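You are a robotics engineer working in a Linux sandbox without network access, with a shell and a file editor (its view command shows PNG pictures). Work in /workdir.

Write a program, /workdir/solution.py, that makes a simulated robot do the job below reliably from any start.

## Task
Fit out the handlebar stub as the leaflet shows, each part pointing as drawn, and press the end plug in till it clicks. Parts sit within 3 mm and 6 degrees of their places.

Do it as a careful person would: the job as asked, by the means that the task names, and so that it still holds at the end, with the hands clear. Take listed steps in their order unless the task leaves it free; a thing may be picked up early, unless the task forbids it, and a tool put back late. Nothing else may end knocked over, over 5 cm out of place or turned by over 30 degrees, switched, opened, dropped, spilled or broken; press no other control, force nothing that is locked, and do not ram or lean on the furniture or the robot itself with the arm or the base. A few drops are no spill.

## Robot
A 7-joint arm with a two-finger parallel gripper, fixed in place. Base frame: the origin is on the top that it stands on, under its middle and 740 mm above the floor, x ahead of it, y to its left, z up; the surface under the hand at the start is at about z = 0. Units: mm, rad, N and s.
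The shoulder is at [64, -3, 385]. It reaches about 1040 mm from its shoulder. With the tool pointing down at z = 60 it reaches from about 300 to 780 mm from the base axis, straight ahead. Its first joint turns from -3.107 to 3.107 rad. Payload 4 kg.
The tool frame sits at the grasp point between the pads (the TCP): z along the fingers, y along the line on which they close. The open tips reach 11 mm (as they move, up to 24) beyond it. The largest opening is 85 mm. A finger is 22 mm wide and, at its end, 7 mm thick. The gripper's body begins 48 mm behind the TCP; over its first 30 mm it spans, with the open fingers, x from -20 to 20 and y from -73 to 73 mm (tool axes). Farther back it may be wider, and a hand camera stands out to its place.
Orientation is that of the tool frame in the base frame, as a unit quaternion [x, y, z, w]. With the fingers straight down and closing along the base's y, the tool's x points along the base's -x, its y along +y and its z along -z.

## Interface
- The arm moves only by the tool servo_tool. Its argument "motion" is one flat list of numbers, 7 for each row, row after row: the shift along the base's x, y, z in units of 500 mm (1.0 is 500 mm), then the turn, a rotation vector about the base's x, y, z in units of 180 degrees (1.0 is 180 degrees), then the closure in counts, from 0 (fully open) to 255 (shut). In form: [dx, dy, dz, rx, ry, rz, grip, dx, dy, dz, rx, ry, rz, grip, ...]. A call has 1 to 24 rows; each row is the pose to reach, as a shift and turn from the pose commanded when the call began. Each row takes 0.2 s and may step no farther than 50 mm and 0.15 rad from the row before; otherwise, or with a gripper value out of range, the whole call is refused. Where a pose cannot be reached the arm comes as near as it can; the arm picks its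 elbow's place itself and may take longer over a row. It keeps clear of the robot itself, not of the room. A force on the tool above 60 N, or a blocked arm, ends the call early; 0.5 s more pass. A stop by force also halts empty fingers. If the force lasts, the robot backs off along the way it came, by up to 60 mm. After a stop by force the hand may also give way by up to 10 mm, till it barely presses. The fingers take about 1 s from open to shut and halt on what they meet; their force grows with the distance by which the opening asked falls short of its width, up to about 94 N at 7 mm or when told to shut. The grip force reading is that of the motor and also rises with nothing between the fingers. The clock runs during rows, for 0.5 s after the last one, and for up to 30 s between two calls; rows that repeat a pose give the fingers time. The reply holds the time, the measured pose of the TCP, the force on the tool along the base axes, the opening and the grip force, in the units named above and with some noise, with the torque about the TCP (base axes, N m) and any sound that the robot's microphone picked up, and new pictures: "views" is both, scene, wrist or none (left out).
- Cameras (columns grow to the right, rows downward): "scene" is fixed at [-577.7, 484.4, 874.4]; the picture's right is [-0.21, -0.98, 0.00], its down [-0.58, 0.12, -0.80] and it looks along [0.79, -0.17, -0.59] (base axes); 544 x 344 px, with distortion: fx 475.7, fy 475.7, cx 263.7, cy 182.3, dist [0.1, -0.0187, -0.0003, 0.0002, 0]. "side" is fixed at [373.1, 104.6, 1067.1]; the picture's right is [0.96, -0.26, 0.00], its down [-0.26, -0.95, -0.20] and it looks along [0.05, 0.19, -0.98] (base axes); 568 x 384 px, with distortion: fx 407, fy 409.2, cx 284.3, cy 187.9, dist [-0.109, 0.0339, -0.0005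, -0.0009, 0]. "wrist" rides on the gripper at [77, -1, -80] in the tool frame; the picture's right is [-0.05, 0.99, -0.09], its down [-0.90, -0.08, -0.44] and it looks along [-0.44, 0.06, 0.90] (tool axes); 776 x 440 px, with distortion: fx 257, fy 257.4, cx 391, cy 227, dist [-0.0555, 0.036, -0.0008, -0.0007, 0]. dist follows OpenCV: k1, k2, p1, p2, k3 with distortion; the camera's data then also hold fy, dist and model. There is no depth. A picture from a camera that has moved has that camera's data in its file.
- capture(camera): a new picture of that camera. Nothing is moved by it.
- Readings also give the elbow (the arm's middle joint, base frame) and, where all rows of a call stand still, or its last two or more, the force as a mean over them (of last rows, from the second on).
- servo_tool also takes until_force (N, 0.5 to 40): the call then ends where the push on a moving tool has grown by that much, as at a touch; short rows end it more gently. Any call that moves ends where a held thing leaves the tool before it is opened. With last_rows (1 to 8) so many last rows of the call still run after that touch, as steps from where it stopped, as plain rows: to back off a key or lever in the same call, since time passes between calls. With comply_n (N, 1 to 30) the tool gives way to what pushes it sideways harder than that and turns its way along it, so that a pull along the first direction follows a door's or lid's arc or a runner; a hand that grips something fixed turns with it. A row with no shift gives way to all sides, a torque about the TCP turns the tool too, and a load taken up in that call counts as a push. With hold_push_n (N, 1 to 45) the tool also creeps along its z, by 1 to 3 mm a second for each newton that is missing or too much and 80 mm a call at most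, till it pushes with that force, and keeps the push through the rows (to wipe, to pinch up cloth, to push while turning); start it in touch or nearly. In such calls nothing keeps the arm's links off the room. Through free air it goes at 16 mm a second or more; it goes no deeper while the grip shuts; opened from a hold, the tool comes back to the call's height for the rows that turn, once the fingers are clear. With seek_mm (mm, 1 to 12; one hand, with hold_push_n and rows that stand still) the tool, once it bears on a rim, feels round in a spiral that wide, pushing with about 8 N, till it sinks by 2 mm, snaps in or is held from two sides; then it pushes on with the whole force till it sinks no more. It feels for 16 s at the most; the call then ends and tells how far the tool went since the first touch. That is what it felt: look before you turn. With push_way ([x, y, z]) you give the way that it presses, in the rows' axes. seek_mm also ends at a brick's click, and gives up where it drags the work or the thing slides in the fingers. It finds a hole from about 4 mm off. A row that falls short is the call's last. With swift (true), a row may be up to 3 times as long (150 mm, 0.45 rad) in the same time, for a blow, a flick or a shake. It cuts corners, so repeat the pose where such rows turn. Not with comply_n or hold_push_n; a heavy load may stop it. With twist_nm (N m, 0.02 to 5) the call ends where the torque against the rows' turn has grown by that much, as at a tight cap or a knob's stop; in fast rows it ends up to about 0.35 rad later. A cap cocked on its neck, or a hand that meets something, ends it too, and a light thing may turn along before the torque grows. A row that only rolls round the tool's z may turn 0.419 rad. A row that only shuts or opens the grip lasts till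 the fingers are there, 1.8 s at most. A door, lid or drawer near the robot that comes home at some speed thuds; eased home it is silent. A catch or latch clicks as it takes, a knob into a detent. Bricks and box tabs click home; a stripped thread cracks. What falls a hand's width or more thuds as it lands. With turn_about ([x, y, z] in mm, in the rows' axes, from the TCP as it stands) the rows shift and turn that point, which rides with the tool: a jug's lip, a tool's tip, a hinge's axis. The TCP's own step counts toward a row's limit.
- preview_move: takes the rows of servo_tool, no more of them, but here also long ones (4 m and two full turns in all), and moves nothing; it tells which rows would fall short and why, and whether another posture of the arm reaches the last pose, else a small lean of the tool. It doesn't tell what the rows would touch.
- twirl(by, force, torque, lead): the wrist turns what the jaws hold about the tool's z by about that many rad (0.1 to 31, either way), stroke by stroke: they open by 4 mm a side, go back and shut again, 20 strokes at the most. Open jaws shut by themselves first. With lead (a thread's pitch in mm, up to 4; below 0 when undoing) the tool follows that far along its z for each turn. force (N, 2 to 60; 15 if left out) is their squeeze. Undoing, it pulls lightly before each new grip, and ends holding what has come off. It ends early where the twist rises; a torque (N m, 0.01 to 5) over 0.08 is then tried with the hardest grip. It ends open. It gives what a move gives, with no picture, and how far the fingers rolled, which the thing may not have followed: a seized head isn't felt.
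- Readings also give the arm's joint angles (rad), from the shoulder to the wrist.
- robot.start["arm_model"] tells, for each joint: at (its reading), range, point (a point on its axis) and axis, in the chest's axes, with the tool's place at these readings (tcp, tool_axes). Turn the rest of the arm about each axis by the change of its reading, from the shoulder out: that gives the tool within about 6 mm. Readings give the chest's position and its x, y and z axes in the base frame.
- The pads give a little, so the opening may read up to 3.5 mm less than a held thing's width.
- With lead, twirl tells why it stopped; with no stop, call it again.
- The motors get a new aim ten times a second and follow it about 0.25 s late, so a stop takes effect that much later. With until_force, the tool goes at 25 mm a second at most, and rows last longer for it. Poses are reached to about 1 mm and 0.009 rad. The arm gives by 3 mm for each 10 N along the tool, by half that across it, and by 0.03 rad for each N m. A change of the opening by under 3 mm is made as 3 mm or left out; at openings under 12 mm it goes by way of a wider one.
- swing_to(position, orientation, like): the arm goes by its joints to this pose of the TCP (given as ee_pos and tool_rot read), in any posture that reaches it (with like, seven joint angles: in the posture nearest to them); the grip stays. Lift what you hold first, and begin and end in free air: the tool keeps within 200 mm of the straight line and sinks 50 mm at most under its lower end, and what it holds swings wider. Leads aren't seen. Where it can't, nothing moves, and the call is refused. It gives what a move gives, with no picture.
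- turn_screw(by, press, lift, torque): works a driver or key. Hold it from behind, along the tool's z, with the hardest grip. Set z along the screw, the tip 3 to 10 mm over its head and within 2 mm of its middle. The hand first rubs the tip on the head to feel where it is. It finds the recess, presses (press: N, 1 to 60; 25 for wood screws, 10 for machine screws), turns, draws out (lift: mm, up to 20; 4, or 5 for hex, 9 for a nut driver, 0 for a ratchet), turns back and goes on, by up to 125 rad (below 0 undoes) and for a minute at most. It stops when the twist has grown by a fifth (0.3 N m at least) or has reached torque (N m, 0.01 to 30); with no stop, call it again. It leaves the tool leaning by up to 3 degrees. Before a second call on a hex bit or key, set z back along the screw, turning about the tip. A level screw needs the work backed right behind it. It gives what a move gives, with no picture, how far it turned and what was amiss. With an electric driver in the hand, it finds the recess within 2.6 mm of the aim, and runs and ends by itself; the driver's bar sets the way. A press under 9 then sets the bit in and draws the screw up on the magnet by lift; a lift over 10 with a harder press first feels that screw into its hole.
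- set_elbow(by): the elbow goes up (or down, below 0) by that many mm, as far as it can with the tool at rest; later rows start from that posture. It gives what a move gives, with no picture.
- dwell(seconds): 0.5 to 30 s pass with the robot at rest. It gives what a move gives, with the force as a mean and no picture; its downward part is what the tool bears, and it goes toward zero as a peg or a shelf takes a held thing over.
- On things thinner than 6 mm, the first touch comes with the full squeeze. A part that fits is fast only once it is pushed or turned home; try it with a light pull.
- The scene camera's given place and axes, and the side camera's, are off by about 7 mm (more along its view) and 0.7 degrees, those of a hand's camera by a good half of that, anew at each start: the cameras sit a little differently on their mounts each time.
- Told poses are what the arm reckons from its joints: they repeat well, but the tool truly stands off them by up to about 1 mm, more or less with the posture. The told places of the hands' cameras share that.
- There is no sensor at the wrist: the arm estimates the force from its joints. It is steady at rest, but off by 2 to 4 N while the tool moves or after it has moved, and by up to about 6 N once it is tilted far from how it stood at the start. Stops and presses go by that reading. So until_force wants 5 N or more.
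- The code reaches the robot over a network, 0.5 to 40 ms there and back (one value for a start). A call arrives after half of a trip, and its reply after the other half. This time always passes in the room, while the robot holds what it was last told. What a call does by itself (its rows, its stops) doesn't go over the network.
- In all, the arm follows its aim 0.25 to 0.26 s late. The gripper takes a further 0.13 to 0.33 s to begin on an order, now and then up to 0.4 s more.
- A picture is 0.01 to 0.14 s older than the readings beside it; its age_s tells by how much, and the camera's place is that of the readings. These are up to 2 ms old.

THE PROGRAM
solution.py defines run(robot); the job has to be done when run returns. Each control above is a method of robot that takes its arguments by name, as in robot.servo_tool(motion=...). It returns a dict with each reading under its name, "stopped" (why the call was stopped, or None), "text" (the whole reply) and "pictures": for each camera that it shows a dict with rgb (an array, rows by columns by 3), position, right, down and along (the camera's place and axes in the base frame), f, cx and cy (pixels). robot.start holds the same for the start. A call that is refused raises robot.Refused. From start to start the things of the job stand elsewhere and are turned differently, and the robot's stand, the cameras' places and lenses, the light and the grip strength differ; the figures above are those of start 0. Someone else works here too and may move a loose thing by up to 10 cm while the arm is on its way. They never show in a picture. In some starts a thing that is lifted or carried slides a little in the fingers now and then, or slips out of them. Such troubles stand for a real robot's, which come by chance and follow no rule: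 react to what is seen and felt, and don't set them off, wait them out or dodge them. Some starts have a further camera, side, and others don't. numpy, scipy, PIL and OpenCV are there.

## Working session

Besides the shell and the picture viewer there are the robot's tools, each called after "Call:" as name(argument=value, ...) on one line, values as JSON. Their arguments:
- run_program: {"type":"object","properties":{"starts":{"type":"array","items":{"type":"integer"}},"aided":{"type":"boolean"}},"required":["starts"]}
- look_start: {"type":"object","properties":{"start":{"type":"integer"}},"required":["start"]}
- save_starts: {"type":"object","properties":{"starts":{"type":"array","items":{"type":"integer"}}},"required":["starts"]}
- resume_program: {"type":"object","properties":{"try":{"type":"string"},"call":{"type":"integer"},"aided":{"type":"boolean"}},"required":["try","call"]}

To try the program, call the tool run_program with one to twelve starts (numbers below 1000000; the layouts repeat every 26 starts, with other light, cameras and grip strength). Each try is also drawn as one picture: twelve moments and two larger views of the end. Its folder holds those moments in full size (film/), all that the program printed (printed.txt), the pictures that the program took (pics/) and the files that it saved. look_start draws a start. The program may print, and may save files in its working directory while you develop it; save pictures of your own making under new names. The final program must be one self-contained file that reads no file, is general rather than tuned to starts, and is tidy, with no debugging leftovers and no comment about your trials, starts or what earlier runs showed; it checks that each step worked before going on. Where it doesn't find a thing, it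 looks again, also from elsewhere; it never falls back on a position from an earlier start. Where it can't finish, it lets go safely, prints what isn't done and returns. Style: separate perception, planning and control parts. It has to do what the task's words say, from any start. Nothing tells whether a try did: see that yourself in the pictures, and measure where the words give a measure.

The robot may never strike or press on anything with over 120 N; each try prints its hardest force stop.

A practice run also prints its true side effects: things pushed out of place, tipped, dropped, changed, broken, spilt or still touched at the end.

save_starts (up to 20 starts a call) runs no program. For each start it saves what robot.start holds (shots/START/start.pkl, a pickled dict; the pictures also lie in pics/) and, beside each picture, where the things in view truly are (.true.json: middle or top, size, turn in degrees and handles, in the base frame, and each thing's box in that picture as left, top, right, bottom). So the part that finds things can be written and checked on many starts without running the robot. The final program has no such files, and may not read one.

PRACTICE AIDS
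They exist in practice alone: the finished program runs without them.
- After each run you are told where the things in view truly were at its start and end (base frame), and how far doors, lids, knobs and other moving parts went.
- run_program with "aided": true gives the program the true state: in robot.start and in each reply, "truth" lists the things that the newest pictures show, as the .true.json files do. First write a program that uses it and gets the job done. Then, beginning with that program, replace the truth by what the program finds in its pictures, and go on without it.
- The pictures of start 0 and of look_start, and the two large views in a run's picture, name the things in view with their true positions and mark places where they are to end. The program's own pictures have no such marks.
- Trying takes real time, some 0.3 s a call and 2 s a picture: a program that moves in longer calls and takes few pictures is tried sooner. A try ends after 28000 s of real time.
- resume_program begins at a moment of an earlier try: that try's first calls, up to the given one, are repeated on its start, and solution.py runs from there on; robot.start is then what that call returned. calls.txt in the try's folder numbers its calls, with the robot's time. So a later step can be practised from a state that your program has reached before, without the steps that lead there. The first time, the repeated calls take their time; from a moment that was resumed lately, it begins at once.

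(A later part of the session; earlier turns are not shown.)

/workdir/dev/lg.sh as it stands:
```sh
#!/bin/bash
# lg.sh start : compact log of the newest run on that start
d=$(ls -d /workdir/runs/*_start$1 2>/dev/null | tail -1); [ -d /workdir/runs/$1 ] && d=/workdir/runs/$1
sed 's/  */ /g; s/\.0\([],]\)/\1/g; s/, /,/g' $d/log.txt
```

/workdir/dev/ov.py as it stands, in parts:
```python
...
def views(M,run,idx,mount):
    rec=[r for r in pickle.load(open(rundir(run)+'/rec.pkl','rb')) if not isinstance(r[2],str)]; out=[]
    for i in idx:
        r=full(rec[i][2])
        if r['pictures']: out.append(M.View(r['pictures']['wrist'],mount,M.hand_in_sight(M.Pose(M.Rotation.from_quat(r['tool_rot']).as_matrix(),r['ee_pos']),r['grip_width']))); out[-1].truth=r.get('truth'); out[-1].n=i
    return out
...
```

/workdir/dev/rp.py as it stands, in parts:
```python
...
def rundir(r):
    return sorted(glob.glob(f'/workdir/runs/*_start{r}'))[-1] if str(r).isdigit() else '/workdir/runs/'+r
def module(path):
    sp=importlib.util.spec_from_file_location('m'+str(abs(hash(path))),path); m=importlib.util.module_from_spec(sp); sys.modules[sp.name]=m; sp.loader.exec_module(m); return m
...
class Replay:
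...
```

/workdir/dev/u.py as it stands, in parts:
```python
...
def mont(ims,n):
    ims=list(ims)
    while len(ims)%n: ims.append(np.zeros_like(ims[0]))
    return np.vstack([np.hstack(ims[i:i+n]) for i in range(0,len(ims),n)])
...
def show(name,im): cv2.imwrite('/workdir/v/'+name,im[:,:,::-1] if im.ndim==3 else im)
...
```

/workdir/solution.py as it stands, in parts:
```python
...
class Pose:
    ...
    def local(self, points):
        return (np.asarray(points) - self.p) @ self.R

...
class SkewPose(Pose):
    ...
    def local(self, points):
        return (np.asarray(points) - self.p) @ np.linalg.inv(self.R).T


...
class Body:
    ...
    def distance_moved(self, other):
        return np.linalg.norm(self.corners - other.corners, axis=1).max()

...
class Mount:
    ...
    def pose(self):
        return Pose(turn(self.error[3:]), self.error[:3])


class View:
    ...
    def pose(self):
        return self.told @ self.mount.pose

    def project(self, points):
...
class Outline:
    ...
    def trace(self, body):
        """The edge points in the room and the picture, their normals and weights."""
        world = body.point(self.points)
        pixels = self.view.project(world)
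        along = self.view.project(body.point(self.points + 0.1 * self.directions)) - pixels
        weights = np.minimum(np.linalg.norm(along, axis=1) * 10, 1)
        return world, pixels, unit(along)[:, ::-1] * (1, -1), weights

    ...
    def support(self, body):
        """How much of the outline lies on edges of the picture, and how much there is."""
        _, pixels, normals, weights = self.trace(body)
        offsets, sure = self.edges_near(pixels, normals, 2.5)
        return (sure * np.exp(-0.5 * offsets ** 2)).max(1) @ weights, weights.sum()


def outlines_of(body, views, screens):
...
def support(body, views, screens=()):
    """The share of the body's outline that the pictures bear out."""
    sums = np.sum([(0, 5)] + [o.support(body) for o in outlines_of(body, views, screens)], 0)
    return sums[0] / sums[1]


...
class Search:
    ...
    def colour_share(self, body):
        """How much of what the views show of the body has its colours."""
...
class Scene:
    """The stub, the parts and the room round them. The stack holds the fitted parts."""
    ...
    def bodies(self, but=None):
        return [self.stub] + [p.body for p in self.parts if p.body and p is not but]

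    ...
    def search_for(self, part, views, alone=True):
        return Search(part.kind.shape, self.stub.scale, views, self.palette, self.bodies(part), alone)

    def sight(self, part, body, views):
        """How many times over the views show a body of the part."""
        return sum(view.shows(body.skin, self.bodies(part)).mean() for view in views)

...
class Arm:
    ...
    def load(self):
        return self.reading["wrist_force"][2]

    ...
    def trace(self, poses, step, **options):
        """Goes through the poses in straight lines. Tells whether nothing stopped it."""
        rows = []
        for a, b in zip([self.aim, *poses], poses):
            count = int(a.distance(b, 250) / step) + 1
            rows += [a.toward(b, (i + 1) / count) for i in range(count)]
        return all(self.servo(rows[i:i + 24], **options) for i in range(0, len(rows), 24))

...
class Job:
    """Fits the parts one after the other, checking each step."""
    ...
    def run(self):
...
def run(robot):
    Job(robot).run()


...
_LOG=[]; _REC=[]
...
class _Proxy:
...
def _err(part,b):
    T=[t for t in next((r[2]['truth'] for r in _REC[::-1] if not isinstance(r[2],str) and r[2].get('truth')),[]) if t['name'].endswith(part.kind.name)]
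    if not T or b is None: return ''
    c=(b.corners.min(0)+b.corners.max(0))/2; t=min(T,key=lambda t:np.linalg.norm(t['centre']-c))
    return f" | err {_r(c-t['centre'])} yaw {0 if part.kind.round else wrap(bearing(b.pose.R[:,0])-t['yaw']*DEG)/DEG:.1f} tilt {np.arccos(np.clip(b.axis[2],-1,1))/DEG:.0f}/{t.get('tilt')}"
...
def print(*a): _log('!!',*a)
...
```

```bash
cd /workdir && dev/lg.sh 47 | awk '/PLAN lock ring/{f=1} /PLAN rubber/{f=0} f{print}' | grep -v "swing\|1r \[0,0,0\]\|follow stub\|follow top" | cut -c1-165 | head -90
```

```text
PLAN lock ring stub [((0,0,5),45,0,0) open 52 n2 c0.90 at [557,446,-5] tilt 0] [((0,0,5),45,0,0) open 43 n2 c0.20 at [404,532,64] tilt 0] 8.0s
 #221 611s servo 3r [0,0,0] -> [552.2,438.7,309.7] F [1,2,0] w 52.4 0.0 
 #222 612s servo 4r [0,0,-89.3] -> [553.2,438.2,220.4] F [1,0,1] w 52.4 0.0 
 #224 615s servo 5r [-0.3,-0.7,-100] -> [552.2,438.5,121.2] F [1,0,1] w 52.4 0.1 
 #226 620s servo 15r [-0.1,0.1,-59.9] 10 -> [552.1,438.6,60.3] F [0,1,0] w 52.4 0.1 
 #228 623s servo 10r [-0.2,-0.1,-39.6] 10 -> [551.5,438.2,21.3] F [0,1,2] w 52.4 0.0 
 #230 626s servo 3r [0,0,0] -> [551.6,438.2,21.6] F [0,1,2] w 33.3 23.4 
 #231 628s servo 3r [0,0,0] -> [551.6,438.2,21.6] F [0,1,2] w 33.3 38.2 
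 route (29,[98,119,141,253,264,264,264,264,264,264,264]) 0.0s
 #232 633s servo 24r [-37.4,22.9,160.2] -> [514.7,461.2,181.5] F [1,1,-2] w 33.3 37.7 
 #233 638s servo 24r [-51.2,31.7,82.6] -> [463,492.7,263.9] F [2,-0,1] w 33.3 37.6 
 #234 642s servo 18r [-53.1,32.9,0] -> [409.8,525.4,263.8] F [2,0,1] w 33.3 37.6 
 #235 643s servo 1r [0,0,-2] -> [409.8,525.3,261.9] F [1,1,1] w 33.3 38.4 
 follow hand lock ring d [-9.8,0,-1] rot [-0.2,2.4,0.2] sup 0.58>0.76 | err [-5.1,5.2,7.6] yaw 0.0 tilt 2/0
 tube [-0.3,0.23,0.19]
!! Step 4,lock ring: it slid in the fingers.
 #237 646s servo 4r [-0.2,-0.3,48] -> [409.7,525.6,310.1] F [-1,1,-2] w 33.3 37.9 
 #241 657s servo 5r [0,0,-53.1] -> [389.9,536.6,253.9] F [1,0,0] w 33.3 38.2 
 follow hand lock ring d [10.7,-0.1,0.7] rot [0.3,-0.4,-0.3] sup 0.08>0.57 | err [-1.1,0.4,-0.1] yaw 0.0 tilt 1/2
 tube [0.33,0.07,0.24]
!! Step 4,lock ring: it slid in the fingers.
 #243 660s servo 4r [0,-0.3,53.1] -> [389.4,535.8,307.9] F [2,0,-3] w 33.3 37.6 
 #247 671s servo 5r [0,0,-48] -> [409.9,526,261.9] F [1,0,2] w 33.3 37.5 
 follow hand lock ring d [0,-0,0] rot [0,-0,-0] sup 0.58>0.59 | err [0.2,0.2,-0.9] yaw 0.0 tilt 0/2
 tube [-0.17,0.25,0.18]
 #249 673s servo 2r [-0.2,0.3,-16.8] -> [409.7,526,245.3] F [0,0,2] w 33.3 38.1 
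 follow hand lock ring d [-11,0,-2.5] rot [-0.1,-0,0.1] sup 0.54>0.75 | err [-3.8,3.3,9] yaw 0.0 tilt 0/2
 tube [0.07,0.1,0.07]
!! Step 4,lock ring: it slid in the fingers.
 #251 676s servo 5r [-0,0,65] -> [409.6,525.8,310.8] F [-0,2,-1] w 33.3 38.1 
 #255 688s servo 6r [0,0,-54.4] -> [390.8,536.1,252.7] F [1,0,-0] w 33.3 38.0 
 follow hand lock ring d [11.6,-0.1,1.6] rot [0.4,-0.2,-0.4] sup 0.21>0.58 | err [-2.1,0.8,-0.6] yaw 0.0 tilt 1/2
 tube [0.4,0.02,0.26]
!! Step 4,lock ring: it slid in the fingers.
 #257 690s servo 4r [0,-0,54.4] -> [391.1,535.6,307.6] F [2,0,-3] w 33.3 37.8 
 #261 702s servo 5r [0,0,-48] -> [409.4,526.7,262.1] F [0,1,2] w 33.3 37.5 
 follow hand lock ring d [0,-0,0] rot [0,0,-0] sup 0.58>0.58 | err [1.3,-1.2,-0.7] yaw 0.0 tilt 0/2
 tube [-0.21,0.24,0.19]
 #263 704s servo 2r [-0.2,0.2,-16.8] -> [409.1,527,245.5] F [-0,0,1] w 33.3 38.2 
 follow hand lock ring d [-10.5,0,-3.5] rot [-0.1,-0.7,0.1] sup 0.53>0.82 | err [-2.1,2.7,9.3] yaw 0.0 tilt 1/2
 tube [0.04,-0.03,-0.01]
!! Step 4,lock ring: it slid in the fingers.
 #265 707s servo 5r [-0.1,0.2,65] -> [408.7,526.8,310.2] F [-0,1,0] w 33.3 37.8 
 set_down [((0,0,5),45,0,0) open 52 n2 c0.00 at [490,273,3] tilt 25]
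 follow hand lock ring d [1.4,-0.1,-0.3] rot [0.4,6.9,-0.3] sup 0.23>0.59 | err [-5.5,2.6,7] yaw 0.0 tilt 32/24
!! Step 4,lock ring: it slid in the fingers.
 #268 720s servo 1r [0.4,-0.1,0] -> [494.6,272.2,310.9] F [0,2,-1] w 33.3 37.7 
 set_down [((0,0,5),45,0,0) open 52 n2 c0.00 at [491,273,4] tilt 30]
 follow hand lock ring d [-0,-0,-0] rot [0,-0,-0] sup 0.56>0.56 | err [-5.5,1.8,6.9] yaw 0.0 tilt 30/23
 #271 734s servo 11r [0,-0,-239.4] -> [493.7,272.3,72.6] F [1,1,0] w 33.3 37.8 
 #272 737s servo 12r [0,0,-47] 10 -> [494.2,272.1,29.4] F [-3,-0,8] w 33.3 38.1 
 #273 738s servo 2r [-0.3,0.3,-3.3] 10 -> [494.4,272,29.2] F [-2,-1,13] w 33.3 38.2 
 #274 740s servo 3r [0,0,0] -> [494.4,271.9,29.1] F [-0,1,1] w 51.7 0.0 
 forget lock ring
 #275 744s servo 19r [0,-0.1,283.3] -> [493.8,272.5,305.9] F [1,1,-2] w 51.7 0.1 
 #276 745s servo 1r [0.6,-0.6,6.6] -> [494.1,271.9,312.9] F [-0,0,-1] w 51.3 0.1 
 #277 747s servo 3r [0,0,0] -> [494.1,271.9,312.8] F [-0,0,-1] w 85.3 0.1 
 locate lock ring [496,271.6,-4.7] yaw -165.0 up [-0,0,1] 0.38 1.5s | err [0,0.6,-1.3] yaw 0.0 tilt 0/0
PLAN lock ring stub [((0,0,5),45,0,0) open 52 n2 c0.93 at [496,272,-5] tilt 0] [((0,0,5),45,0,0) open 43 n2 c0.20 at [404,532,64] tilt 0] 8.6s
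 #295 804s servo 3r [0,0,0] -> [487.2,271.4,309.9] F [3,-1,-1] w 52.4 0.0 
 #296 805s servo 4r [0,0,-89.4] -> [487.2,271.8,220.7] F [1,1,1] w 52.4 0.1 
 #298 807s servo 4r [-0.2,-0.4,-100] -> [487,271.5,120.3] F [2,1,1] w 52.4 0.0 
 #300 812s servo 15r [0.1,-0.1,-59.7] 10 -> [487.6,271,60.8] F [2,1,-1] w 52.4 0.0 
 forget lock ring
!! Step 4,lock ring: things aren't where they were.
 #302 817s servo 17r [0.1,0,249.4] -> [487.3,271.1,311.2] F [1,1,-2] w 52.4 0.0 
 #303 819s servo 3r [0,0,0] -> [487.4,271.2,311] F [2,1,-1] w 85.3 0.0 
 locate lock ring [532.7,348.5,-4.7] yaw -75.0 up [0,0,1] 0.57 0.3s | err [-0.3,0.5,-1.3] yaw 0.0 tilt 0/0
PLAN lock ring stub [((0,0,5),45,0,0) open 52 n2 c0.90 at [533,348,-5] tilt 0] [((0,0,5),45,0,0) open 43 n2 c0.20 at [404,532,64] tilt 0] 8.1s
 #320 868s servo 3r [0,0,0] -> [524.9,352.3,309.8] F [2,-0,-1] w 52.4 0.1 
 #321 870s servo 4r [0,0,-89.4] -> [524.9,352.6,220.7] F [2,0,-2] w 52.4 0.0 
 #323 872s servo 4r [-0.2,-0.5,-100] -> [525.4,352.4,120.5] F [1,1,-0] w 52.4 0.1 
 #325 877s servo 15r [0,0,-59.8] 10 -> [525.6,352.1,60.4] F [2,0,-1] w 52.4 0.0 
 #327 880s servo 10r [-0.2,0.2,-39.5] 10 -> [524.6,352.4,21.5] F [2,-0,0] w 52.4 0.1 
 #329 884s servo 3r [0,0,0] -> [524.6,352.3,21.6] F [2,-0,1] w 34.3 33.7 
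 #330 885s servo 3r [0,0,0] -> [524.6,352.3,21.6] F [2,0,1] w 34.3 33.3 
 route (36,[93,116,116,135,250,268,268,268,268,268]) 0.0s
 #331 890s servo 24r [-17.7,26.5,94.6] -> [507.5,378.8,115.8] F [1,0,-2] w 34.3 34.1 
 #332 895s servo 24r [-25.7,38.7,35.8] -> [481.8,417.4,151.3] F [1,1,-3] w 34.3 34.0 
 #333 901s servo 24r [-19.1,28.9,115.6] -> [462.5,446.6,267.5] F [2,1,0] w 34.3 33.8 
 #334 906s servo 24r [-26.2,39.6,0] -> [436.3,486.4,267.4] F [1,1,-0] w 34.3 34.0 
 #335 910s servo 18r [-26.2,39.6,0] -> [409.7,526,266.9] F [2,-0,-0] w 34.3 33.7 
 #336 911s servo 1r [0,0,-5.4] -> [409.6,526.1,262.4] F [0,2,2] w 34.3 34.0 
 follow hand lock ring d [0.1,-0,0] rot [0,-0,-0] sup 0.58>0.58 | err [0,0.3,-0.5] yaw 0.0 tilt 0/0
 tube [-0.17,0.26,0.16]
 #338 913s servo 2r [-0.2,0.2,-17] -> [410.2,525.9,245] F [1,1,1] w 34.3 33.8 
 follow hand lock ring d [-11.5,0,-5.5] rot [-0.1,-0.2,0.1] sup 0.55>0.80 | err [-3,3.2,11.5] yaw 0.0 tilt 0/0
 tube [0.03,-0.17,-0.07]
!! Step 4,lock ring: it slid in the fingers.
 #340 916s servo 5r [-0.1,0,65] -> [409.8,526.2,310.2] F [0,1,-0] w 34.3 33.9 
```

```bash
cd /workdir && cat src/c_vision.py | sed -n 1,175p; cat dev/pics.py
```

```text
# =============================================================================
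# Perception: pictures, and fitting shapes to their edges
# =============================================================================

def sample(image, pixels):
    """The image's values at an array of (column, row) positions."""
    flat_list = np.ascontiguousarray(pixels, np.float32).reshape(-1, 2)
    count = len(flat_list)
    padded = np.zeros((count // 1024 + 1, 1024, 2), np.float32)
    padded.reshape(-1, 2)[:count] = flat_list
    values = cv2.remap(image, padded, None, cv2.INTER_LINEAR, borderMode=cv2.BORDER_REPLICATE)
    return values.reshape(-1, *image.shape[2:])[:count].reshape(pixels.shape[:-1] + image.shape[2:])


class Mount:
    """How far a camera truly sits from its told place, along and round its own axes."""

    def __init__(self):
        self.error = np.zeros(6)

    @property
    def pose(self):
        return Pose(turn(self.error[3:]), self.error[:3])


class View:
    """A picture with its camera's data, and the hand as it stood in it."""

    def __init__(self, picture, mount, hand=None):
        self.rgb = np.ascontiguousarray(picture["rgb"], np.uint8)
        axes = np.transpose([picture["right"], picture["down"], picture["along"]])
        self.told = Pose(Rotation.from_matrix(axes).as_matrix(), picture["position"])
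        self.focus = np.array([picture["f"], picture.get("fy", picture["f"])])
        self.centre = np.array([picture["cx"], picture["cy"]])
        self.lens = np.array(picture.get("dist", np.zeros(5)), float)
        self.mount, self.hand = mount, hand

    @property
    def pose(self):
        return self.told @ self.mount.pose

    def project(self, points):
        q = self.pose.local(points)
        depth = np.maximum(q[..., 2], 1.0)
        x, y = q[..., 0] / depth, q[..., 1] / depth
        k1, k2, p1, p2, k3 = self.lens
        r = np.minimum(x * x + y * y, 8.0)
        gain = np.maximum(1 + r * (k1 + r * (k2 + r * k3)), 0.7)
        skew = np.where(r < 8.0, 2 * (p1 * y + p2 * x), 0)
        bent = np.stack([x * (gain + skew) + p2 * r, y * (gain + skew) + p1 * r], -1)
        return bent * self.focus + self.centre

    def contains(self, pixels, margin=2):
        rows, columns = self.rgb.shape[:2]
        return ((pixels[..., 0] > margin) & (pixels[..., 0] < columns - 1 - margin)
                & (pixels[..., 1] > margin) & (pixels[..., 1] < rows - 1 - margin))

    def shows(self, points, screens=()):
        """Which points lie in the picture, hidden by neither the hand nor a screen."""
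        seen = self.contains(self.project(points), 4)
        for screen in [self.hand, *screens]:
            seen[seen] = ~screen.hides(points[seen], self.pose.p)
        return seen

    def mask(self, bodies):
        """The pixels that the hand and the bodies cover."""
        covered = np.zeros(self.rgb.shape[:2], np.uint8)
        for body in [self.hand, *bodies]:
            for solid in body.shape.solids:
                corners = np.clip(self.project(body.point(solid.corners)), -9000, 9000)
                cv2.fillConvexPoly(covered, cv2.convexHull(np.int32(corners)), 1)
        return cv2.dilate(covered, np.ones((5, 5)), borderValue=1) > 0

    @cached_property
    def tone(self):
        return cv2.GaussianBlur(self.rgb.astype(np.float32), (0, 0), 0.6)

    @cached_property
    def grain(self):
        """The usual change of tone from pixel to pixel where there is no edge."""
        return float(np.median(np.linalg.norm(np.diff(self.tone[::4], axis=1), axis=2)))


@dataclass
class Outline:
    """The edges of a body that one view shows, to be matched with the picture."""

    view: View
    points: np.ndarray
    directions: np.ndarray

    def trace(self, body):
        """The edge points in the room and the picture, their normals and weights."""
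        world = body.point(self.points)
        pixels = self.view.project(world)
        along = self.view.project(body.point(self.points + 0.1 * self.directions)) - pixels
        weights = np.minimum(np.linalg.norm(along, axis=1) * 10, 1)
        return world, pixels, unit(along)[:, ::-1] * (1, -1), weights

    def edges_near(self, pixels, normals, reach):
        """Offsets along the normals, and how surely the picture has an edge at each."""
        steps = np.arange(-np.ceil(reach) - 1, np.ceil(reach) + 1.1, 0.5)
        line = pixels[:, None] + steps[:, None] * normals[:, None]
        aside = normals[:, None, ::-1] * (1, -1)
        left, middle, right = (sample(self.view.tone, line + k * aside) for k in (-1, 0, 1))
        mean = (left + middle + right) / 3
        across = np.linalg.norm(mean[:, 2:] - mean[:, :-2], axis=2)
        along = np.linalg.norm(right - left, axis=2)[:, 2:-2] / 2
        before, here, after = across[:, :-2], across[:, 1:-1], across[:, 2:]
        peak = (here > before) & (here >= after)
        fine = 0.25 * (after - before) / np.maximum(2 * here - before - after, 1e-9)
        floor = 1.8 * self.view.grain + 0.5 + 0.03 * mean[:, 2:-2].mean(2)
        sure = (here ** 2 / (here ** 2 + 2 * along ** 2 + floor ** 2)) ** 2
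        return steps[2:-2] + fine * peak, sure * peak

    def match(self, body, blur):
        """Points, their pull in px per mm of shift, the offsets found and weights."""
        world, pixels, normals, weights = self.trace(body)
        pull = np.stack([((self.view.project(world + 0.1 * e) - pixels) * normals).sum(1)
                         for e in (X, Y, Z)], 1) * 10
        offsets, sure = self.edges_near(pixels, normals, 2.5 * blur)
        votes = sure * np.exp(-0.5 * (offsets / blur) ** 2)
        total = votes.sum(1) + 1e-9
        return world, pull, (votes * offsets).sum(1) / total, weights * total / (total + 0.2)

    def support(self, body):
        """How much of the outline lies on edges of the picture, and how much there is."""
        _, pixels, normals, weights = self.trace(body)
        offsets, sure = self.edges_near(pixels, normals, 2.5)
        return (sure * np.exp(-0.5 * offsets ** 2)).max(1) @ weights, weights.sum()


def outlines_of(body, views, screens):
    found = []
    for view in views:
        pixel = np.linalg.norm(body.middle - view.pose.p) / view.focus[0]
        points, directions = body.shape.edges(body.own(view.pose.p), 1.5 if pixel < 0.9 else 2.5)
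        seen = view.shows(body.point(points), screens)
        if seen.sum() > 12:
            found.append(Outline(view, points[seen], directions[seen]))
    return found


def pad_outline(view):
    return Outline(view, *np.hsplit(OPEN_PAD_EDGES, 2))


def support(body, views, screens=()):
    """The share of the body's outline that the pictures bear out."""
    sums = np.sum([(0, 5)] + [o.support(body) for o in outlines_of(body, views, screens)], 0)
    return sums[0] / sums[1]


class LeastSquares:
    """Weighted equations for unknowns that are expected within a leeway of some values."""

    def __init__(self, leeway, expected):
        self.normal = np.diag(2 / np.maximum(leeway, 1e-6) ** 2)
        self.slope = self.normal @ expected

    def add(self, effect, offsets, weights, unknowns=np.arange(6)):
        self.normal[np.ix_(unknowns, unknowns)] += effect.T @ (effect * weights[:, None])
        self.slope[unknowns] += effect.T @ (offsets * weights)

    def solve(self):
        return np.linalg.solve(self.normal, self.slope)


def refine(body, views, leeway, blurs, screens=(), frame=None):
    """Moves the body onto the edges in the pictures. The leeway tells how far it may
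    be off along and round the axes of the frame, the blurs (px) how far edges attract."""
    frame = frame or Pose(p=body.middle)
    first, change = body.pose, np.zeros(6)
"""pics.py run n1 n2 ... : montage of the wrist pictures of these calls (cropped unless FULL)"""
from rp import *
import os
rec=[r for r in pickle.load(open(rundir(sys.argv[1])+'/rec.pkl','rb')) if not isinstance(r[2],str)]
ims=[]
for n in map(int,sys.argv[2:]):
    while 'wrist' not in rec[n][2]['pictures']: n-=1
    im=full(rec[n][2])['pictures']['wrist']['rgb']; im=(255*(im/255.)**float(os.environ.get('G',0.6))).astype(np.uint8)
    im=cv2.resize(im,(582,330)) if os.environ.get('FULL') else cv2.resize(im[130:390,270:530],(440,440),interpolation=cv2.INTER_CUBIC)
    cv2.putText(im,str(n),(4,16),0,0.6,(255,255,0),2); ims.append(im)
show('a.jpg',mont(ims,3 if os.environ.get('FULL') else min(4,len(ims))))
```

```bash
cd /workdir && cat src/d_find.py
```

```text
# =============================================================================
# Perception: finding things by their colours
# =============================================================================

ALL_YAWS = np.arange(0, 360, 15) * DEG


def spot_stub_feet(views):
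    """Places where a teal plate stands out from a warmer top, the likeliest first."""
    pitch = 6.0
    span = np.arange(-840, 841, pitch)
    places = lattice(span, span, [3.0])[:, :, 0]
    offsets = lattice(*[np.arange(-15, 16) * pitch] * 2)
    radius = np.linalg.norm(offsets, axis=2)
    sector = np.floor(np.arctan2(offsets[..., 1], offsets[..., 0]) / (np.pi / 3)) % 6
    masks = [radius < 38] + [(radius > 64) & (radius < 90) & (sector == k) for k in range(6)]
    total, count = 0, 0.3
    for view in views:
        pixels = view.project(places)
        red, green, blue = np.moveaxis(np.log(sample(view.tone, pixels) + 8), 2, 0)
        teal = np.clip(green - red - 2 * np.maximum(blue - green - 0.2, 0), -0.3, 0.4)
        means = [cv2.filter2D(teal, -1, (m / m.sum()).astype(np.float32)) for m in masks]
        seen = view.contains(pixels, 8)
        total += seen * np.tanh(np.maximum(means[0] - np.sort(means[1:], 0)[-2], 0) / 0.2)
        count += seen
    score = total / count * (np.abs(np.linalg.norm(places, axis=2) - 540) < 280)
    peaks = (score == ndimage.maximum_filter(score, 25)) & (score > 0.12)
    return places[peaks][np.argsort(-score[peaks])]


def tints(tone):
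    logs = np.log(tone + 8)
    return np.stack([logs[..., 0] - logs[..., 1], logs[..., 2] - logs[..., 1], logs.max(-1)], -1)


class Palette:
    """How the hand's camera sees the top and white paper, and so all other colours."""

    def __init__(self, views, stub_foot):
        around = stub_foot + np.vstack([circle_samples(r, 0, 5)[:, :3] for r in (75, 100, 125)])
        self.top = np.median(np.vstack([tints(sample(v.tone, v.project(around[v.shows(around)])))
                                        for v in views]), 0)
        others = np.vstack([tints(v.tone[::4, ::4]).reshape(-1, 3) for v in views])
        others = others[(np.linalg.norm((others - self.top)[:, :2], axis=1) > 0.1)
                        & (others[:, 2] < np.log(250))]
        self.white = np.median(others[others[:, 2] > np.percentile(others[:, 2], 75)], 0)

    @lru_cache(12)
    def read(self, view):
        """Each pixel's colour in the terms of COLOURS, and how surely it is the bare top."""
        colour = tints(view.tone)
        unlike = cv2.GaussianBlur(colour - self.top, (0, 0), 0.8)[..., :2] / np.float32((0.07, 0.1))
        bare = 1 / (1 + (unlike ** 2).sum(2) ** 3)
        weight = bare * (colour[..., 2] > self.top[2] - 0.9)
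        light, amount = (cv2.blur(cv2.blur(layer, (61, 61)), (61, 61))
                         for layer in (weight * colour[..., 2], weight))
        colour[..., :2] -= self.white[:2]
        colour[..., 2] = np.maximum(colour[..., 2] - (light + 0.01 * self.top[2]) / (amount + 0.01), -1.5)
        return colour, bare / (1 + ((colour[..., 2] + 0.13) / 0.45) ** 8)

    def bulk(self, view, width):
        """The pixels of things that are wider than this in every way."""
        radius = width / 2 * view.focus[0] / max(view.pose.p[2], 100)
        covered = np.uint8(cv2.blur(self.read(view)[1], (9, 9)) < 0.7)
        depth = cv2.distanceTransform(covered, cv2.DIST_L2, 5)
        return cv2.distanceTransform(np.uint8(depth < radius), cv2.DIST_L2, 5) < radius + 2

    @lru_cache(40)
    def evidence(self, view, name):
        """Per pixel: 1 where it has the named colour, -1 where it is the bare top.
        A vivid colour may be any amount more vivid; steel and white may mirror the top."""
        colour, bare = self.read(view)
        usual, spread = np.float32(COLOURS[name])
        if np.hypot(*usual[:2]) > 0.5:
            vividness = np.maximum(colour[..., :2] @ usual[:2] / (usual[:2] @ usual[:2]), 1)
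            colour = colour / vividness[..., None] ** np.float32((0.5, 1, 0))
        likeness = np.minimum(2 * np.exp(-0.5 * (((colour - usual) / spread) ** 2).sum(2)), 1)
        return (1 - bare) * (1.3 * likeness - 0.3) - bare * (0.3 if name in ("steel", "white") else 1)


class Search:
    """Looks for one shape in some views, beside bodies that are known. If it stands
    alone on the top, these and all bulky things are left out of the pictures."""

    def __init__(self, shape, scale, views, palette, known=(), alone=True):
        self.shape, self.scale, self.views, self.known = shape, scale, views, known
        width = np.ptp(shape.corners, axis=0).min() + 40
        self.open = [np.float32(~(view.mask(known) | palette.bulk(view, width) if alone else view.mask([])))
                     for view in views]
        self.evidence = [{name: palette.evidence(view, name) * unmasked for name in shape.paint}
                         for view, unmasked in zip(views, self.open)]

    def seeds(self, places, allowed, count):
        """Those of a grid of places round which the shape's colours gather most."""
        seen = sum(sample(o, v.project(places)) for v, o in zip(self.views, self.open))
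        pitch, score = places[1, 0, 0] - places[0, 0, 0], 1.0 * (allowed & (seen > 1.5))
        for name in self.shape.paint:
            total = sum(sample(e[name], v.project(places)) for v, e in zip(self.views, self.evidence))
            score *= 0.01 + ndimage.gaussian_filter(np.maximum(total / (seen + len(self.views) / 2), 0), 12 / pitch)
        peaks = (score == ndimage.maximum_filter(score, round(40 / pitch))) & (score > score.max() / 5)
        return places[peaks][np.argsort(-score[peaks])[:count]]

    def weigh(self, turns, middles, stride):
        """The colours' evidence for each place of the middle and each turn."""
        total, centre = np.zeros((len(middles), len(turns))), middles.mean(0)
        for view, evidence in zip(self.views, self.evidence):
            shifts = np.float32(view.project(middles) - view.project(centre))
            for name, (points, normals) in self.shape.paint.items():
                facing = np.float32(unit(view.pose.p - centre) @ turns @ normals[::stride].T)
                arms = (points[::stride] - self.shape.middle) * self.scale
                pixels = np.float32(view.project(centre + arms @ turns.transpose(0, 2, 1)))
                for k, shown in enumerate(facing > 0.05):
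                    found = sample(evidence[name], pixels[k, shown] + shifts[:, None])
                    total[:, k] += found @ facing[k, shown]
        return total

    def weighed_bodies(self, seed, level, rests, stride):
        """Bodies that lie on the top near a seed, each after its colours' evidence."""
        reach = 4 * round(np.clip(np.ptp(self.shape.corners, axis=0).max() / 9, 3, 12))
        span, found = np.arange(-reach, reach + 1, 4), []
        for rest in rests:
            turns = np.array([turn(Z * yaw) @ rest for yaw in ALL_YAWS])
            height = level + 0.3 + self.shape.standing_height(rest[2]) * self.scale
            middles = lattice(seed[0] + span, seed[1] + span, [height]).reshape(-1, 3)
            total = self.weigh(turns, middles, stride)
            best = total.max(0)
            for k in np.flatnonzero(best >= ndimage.maximum_filter(best, 7, mode="wrap")):
                origin = middles[total[:, k].argmax()] - turns[k] @ self.shape.middle * self.scale
                found.append((best[k], Body(self.shape, Pose(turns[k], origin), self.scale)))
        return sorted(found, key=lambda guess: -guess[0])

    def guesses(self, seeds, level, rests, count, stride=1):
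        """Up to so many bodies on the top near each seed, where the colours speak for them."""
        found = [guess for seed in seeds for guess in self.weighed_bodies(seed, level, rests, stride)[:count]]
        most = max((total for total, _ in found), default=0)
        return [body for total, body in found if total > 0.45 * abs(most)]

    def colour_share(self, body):
        """How much of what the views show of the body has its colours."""
        total, bound = 0, 3
        for view, evidence, unmasked in zip(self.views, self.evidence, self.open):
            eye = unit(view.pose.p - body.middle) @ body.pose.R
            for name, (points, normals) in self.shape.paint.items():
                points = body.point(points)
                weights = np.maximum(normals @ eye, 0) * view.shows(points, self.known)
                total += sample(evidence[name], view.project(points)) @ weights
                bound += sample(unmasked, view.project(points)) @ weights
        return total / bound

    def merit(self, body):
        """How well colours and edges bear the body out, from 0 to 1."""
        return np.sqrt(max(self.colour_share(body), 0) * support(body, self.views, self.known))

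    def best(self, bodies, least):
        """The body of the highest merit, or None if that is too low."""
        merits = [self.merit(body) for body in bodies]
        return bodies[np.argmax(merits)] if max(merits, default=0) > least else None
```

```bash
cd /workdir/dev && cat > t62.py <<'E'
"""t62.py run n... : overlay of the held part before/after follow at these calls"""
from rp import *
d=rundir(sys.argv[1]); M=module(d+'/solution.py'); rec=pickle.load(open(d+'/rec.pkl','rb')); want=list(map(int,sys.argv[2:]))
P=M._Proxy(Replay(rec,1e9)); job=M.Job(P); ims=[]
g=M.Scene.follow
def f(s,part,views,*a,**k):
    b0=part.body; r=g(s,part,views,*a,**k)
    if P.n in want:
        v=views[0]; S=s.search_for(part,views,False); o=s.bodies(part)
        c=v.project(b0.middle).round().astype(int); x0,y0=c-70
        for b in (None,b0,part.body):
            im=cv2.resize((255*(v.rgb[y0:y0+140,x0:x0+140]/255.)**0.6).astype(np.uint8),None,fx=3,fy=3,interpolation=cv2.INTER_CUBIC)
            if b:
                for ol in M.outlines_of(b,views,o):
                    for p in ol.trace(b)[1]: cv2.circle(im,tuple(np.int32((p-(x0,y0)+0.5)*3)),1,(0,255,0),-1)
                    print(P.n,'sup',np.round(ol.support(b),1),'col',round(S.colour_share(b),2),'sight',round(s.sight(part,b,views),2),'in tool',job.arm.pose.local(b.middle).round(1))
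            ims.append(im)
        if P.n==max(want): show('a.jpg',mont(ims,3)); raise End
    return r
M.Scene.follow=f
try: job.run()
except End: pass
E
time python t62.py 47 236 339
```

```text
236 sup [ 71.6 117.8] col 0.69 sight 0.9 in tool [ 8.5 -0.1 20.2]
236 sup [ 86.4 109.4] col -0.05 sight 0.88 in tool [-1.5 -0.  19.3]
339 sup [ 67.8 117.4] col 0.69 sight 0.91 in tool [ 8.2  0.1 20.2]
339 sup [ 94. 112.] col -0.28 sight 0.9 in tool [-3.3  0.1 14.7]
real	2m7.203s
user	2m7.084s
sys	0m0.862s
```

View /workdir/v/a.jpg

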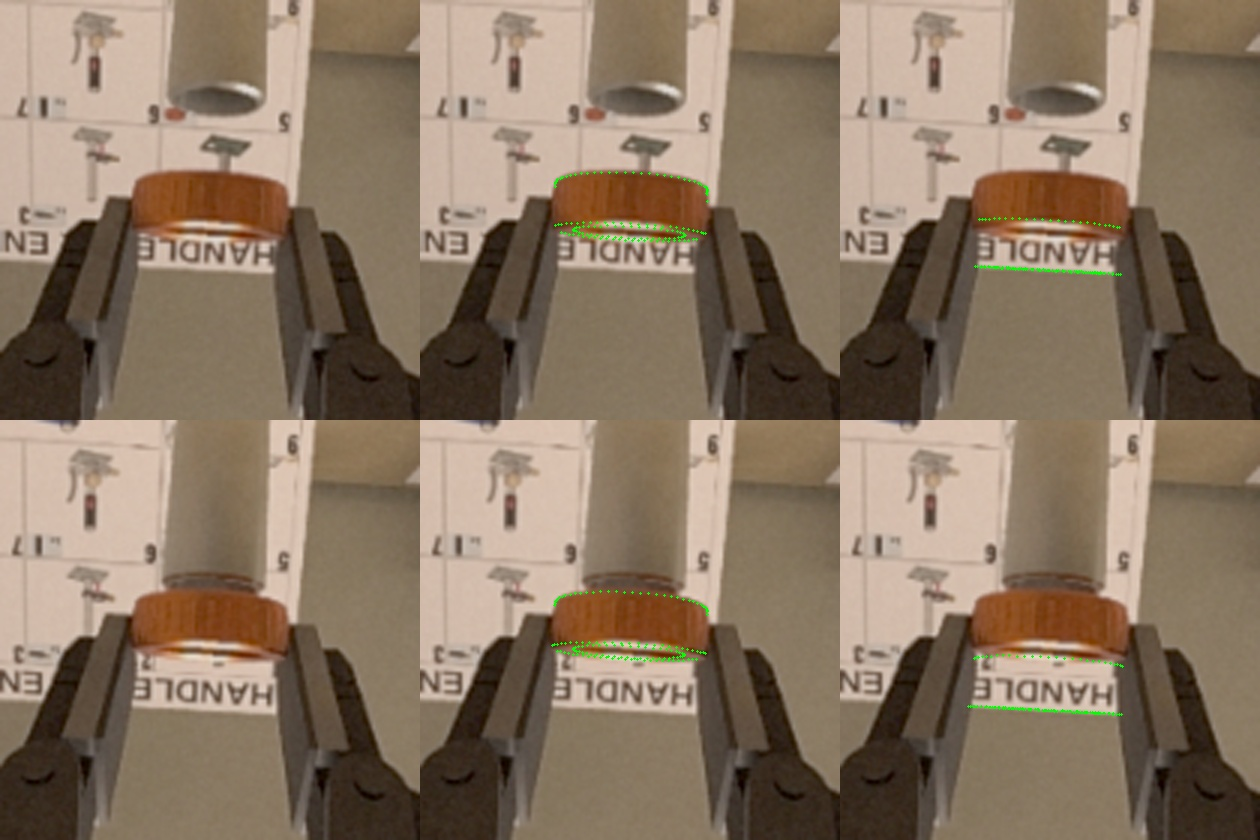

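```bash
cd /workdir/dev && cat > t63.py <<'E'
"""colour share before/after each jolt"""
from rp import *
for r in sys.argv[1:]:
    d=rundir(r); M=module(d+'/solution.py'); rec=pickle.load(open(d+'/rec.pkl','rb'))
    P=M._Proxy(Replay(rec,1e9)); job=M.Job(P)
    def f(s,part,views,play,*a,g=M.Scene.follow,**k):
        b0=part.body; ok=g(s,part,views,play,*a,**k)
        if ok and part.body.distance_moved(b0)>3:
            S=s.search_for(part,views,False); o=s.bodies(part)
            print(r,P.n,part.kind.name.split()[-1],M._LOG[-1].split()[1],f'mv {part.body.distance_moved(b0):.0f} col {S.colour_share(b0):.2f}>{S.colour_share(part.body):.2f} sup {M.support(b0,views,o):.2f}>{M.support(part.body,views,o):.2f}',M._err(part,part.body).split('yaw')[0].replace(' ',''),flush=True)
        return ok
    M.Scene.follow=f
    try: job.run()
    except End: pass
    M._REC.clear(); del rec,job,P
E
(timeout 570 python t63.py 28 44 50 43 > /tmp/a.txt 2>&1 & timeout 570 python t63.py 51 38 36 > /tmp/b.txt 2>&1; wait); cat /tmp/a.txt /tmp/b.txt
```

```text
28 45 shifter hand mv 8 col 0.61>0.64 sup 0.36>0.59 |err[1.8,3.7,1.3]
28 60 shifter top mv 11 col 0.17>0.53 sup 0.16>0.59 |err[-2.4,0.9,1.2]
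28 141 lever stub mv 3 col 0.62>0.70 sup 0.38>0.56 |err[0.6,-0.4,-2.1]
28 199 ring hand mv 5 col 0.20>0.42 sup 0.16>0.59 |err[-0.7,2.0,0.4]
28 234 grip hand mv 4 col 0.84>0.93 sup 0.13>0.72 |err[0.6,1.0,1.2]
28 357 plug hand mv 5 col 0.46>0.44 sup 0.10>0.48 |err[-1.1,-0.1,-1.5]
28 399 plug stub mv 7 col 0.51>0.70 sup 0.24>0.80 |err[0.3,0.4,-0.9]
28 422 plug stub mv 6 col 0.72>0.76 sup 0.23>0.85 |err[0.4,0.2,-0.9]
44 73 shifter hand mv 4 col 0.61>0.66 sup 0.38>0.64 |err[0.3,-0.4,0.1]
44 140 lever hand mv 4 col 0.71>0.78 sup 0.43>0.63 |err[-0.4,-0.6,-0.4]
44 298 grip hand mv 4 col 0.87>0.90 sup 0.30>0.65 |err[-0.0,-0.3,0.0]
44 432 plug stub mv 6 col 0.50>0.72 sup 0.33>0.82 |err[-0.6,-0.6,-1.1]
44 459 plug stub mv 5 col 0.43>0.44 sup 0.31>0.86 |err[-0.7,-0.7,-1.6]
50 93 shifter hand mv 7 col 0.41>0.47 sup 0.23>0.60 |err[-1.4,0.2,1.2]
50 145 lever hand mv 5 col 0.78>0.88 sup 0.39>0.61 |err[-0.1,1.1,1.0]
50 256 grip hand mv 5 col 0.81>0.92 sup 0.13>0.77 |err[0.5,0.2,-0.5]
50 382 plug top mv 9 col 0.35>0.78 sup 0.11>0.73 |err[0.0,0.8,-1.3]
50 464 plug hand mv 4 col 0.13>0.42 sup 0.13>0.62 |err[1.2,-1.3,-3.3]
50 548 plug stub mv 9 col 0.38>0.65 sup 0.32>0.78 |err[0.3,-0.5,-0.6]
50 570 plug stub mv 8 col 0.68>0.65 sup 0.33>0.86 |err[-0.6,-0.5,-1.0]
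43 64 shifter hand mv 11 col 0.44>0.31 sup 0.23>0.56 |err[-2.6,-0.4,0.7]
43 223 grip hand mv 6 col 0.27>0.17 sup 0.12>0.43 |err[0.2,-3.7,0.3]
43 383 plug stub mv 6 col 0.50>0.69 sup 0.33>0.79 |err[-0.4,-0.4,-1.4]
43 405 plug stub mv 5 col 0.68>0.68 sup 0.37>0.82 |err[-0.1,-0.4,-0.3]
51 253 grip hand mv 4 col 0.93>0.93 sup 0.38>0.67 |err[0.9,-3.4,-1.0]
51 272 grip hand mv 3 col 0.94>0.93 sup 0.48>0.67 |err[2.1,-2.3,-0.2]
51 278 grip hand mv 4 col 0.89>0.93 sup 0.30>0.69 |err[1.1,-1.9,1.0]
51 284 grip hand mv 4 col 0.88>0.93 sup 0.19>0.69 |err[1.4,-2.5,-0.3]
51 291 grip hand mv 3 col 0.91>0.95 sup 0.29>0.84 |err[2.5,-1.3,0.3]
51 322 grip hand mv 5 col 0.90>0.93 sup 0.26>0.66 |err[1.4,-2.7,-0.4]
51 334 grip hand mv 5 col 0.87>0.96 sup 0.21>0.68 |err[2.8,-4.1,-1.2]
51 343 grip hand mv 4 col 0.90>0.94 sup 0.31>0.69 |err[1.7,-3.0,-0.6]
51 501 plug stub mv 7 col 0.44>0.63 sup 0.24>0.72 |err[-0.8,0.4,-0.8]
51 524 plug stub mv 6 col 0.69>0.66 sup 0.36>0.75 |err[0.2,0.4,-0.6]
38 380 grip hand mv 4 col 0.84>0.89 sup 0.20>0.80 |err[-0.2,1.0,-1.2]
38 386 grip hand mv 3 col 0.94>0.95 sup 0.50>0.71 |err[0.5,0.3,-0.2]
38 775 plug stub mv 7 col 0.40>0.52 sup 0.31>0.79 |err[-0.2,0.1,-1.2]
38 798 plug stub mv 6 col 0.67>0.60 sup 0.29>0.84 |err[-0.2,0.2,-0.4]
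36 377 grip pushed mv 3 col 0.75>0.77 sup 0.45>0.69 |err[1.0,-0.1,0.5]
36 561 plug stub mv 7 col 0.52>0.78 sup 0.29>0.72 |err[0.3,0.4,-0.6]
36 584 plug stub mv 5 col 0.77>0.80 sup 0.28>0.78 |err[0.4,0.4,-0.9]
```

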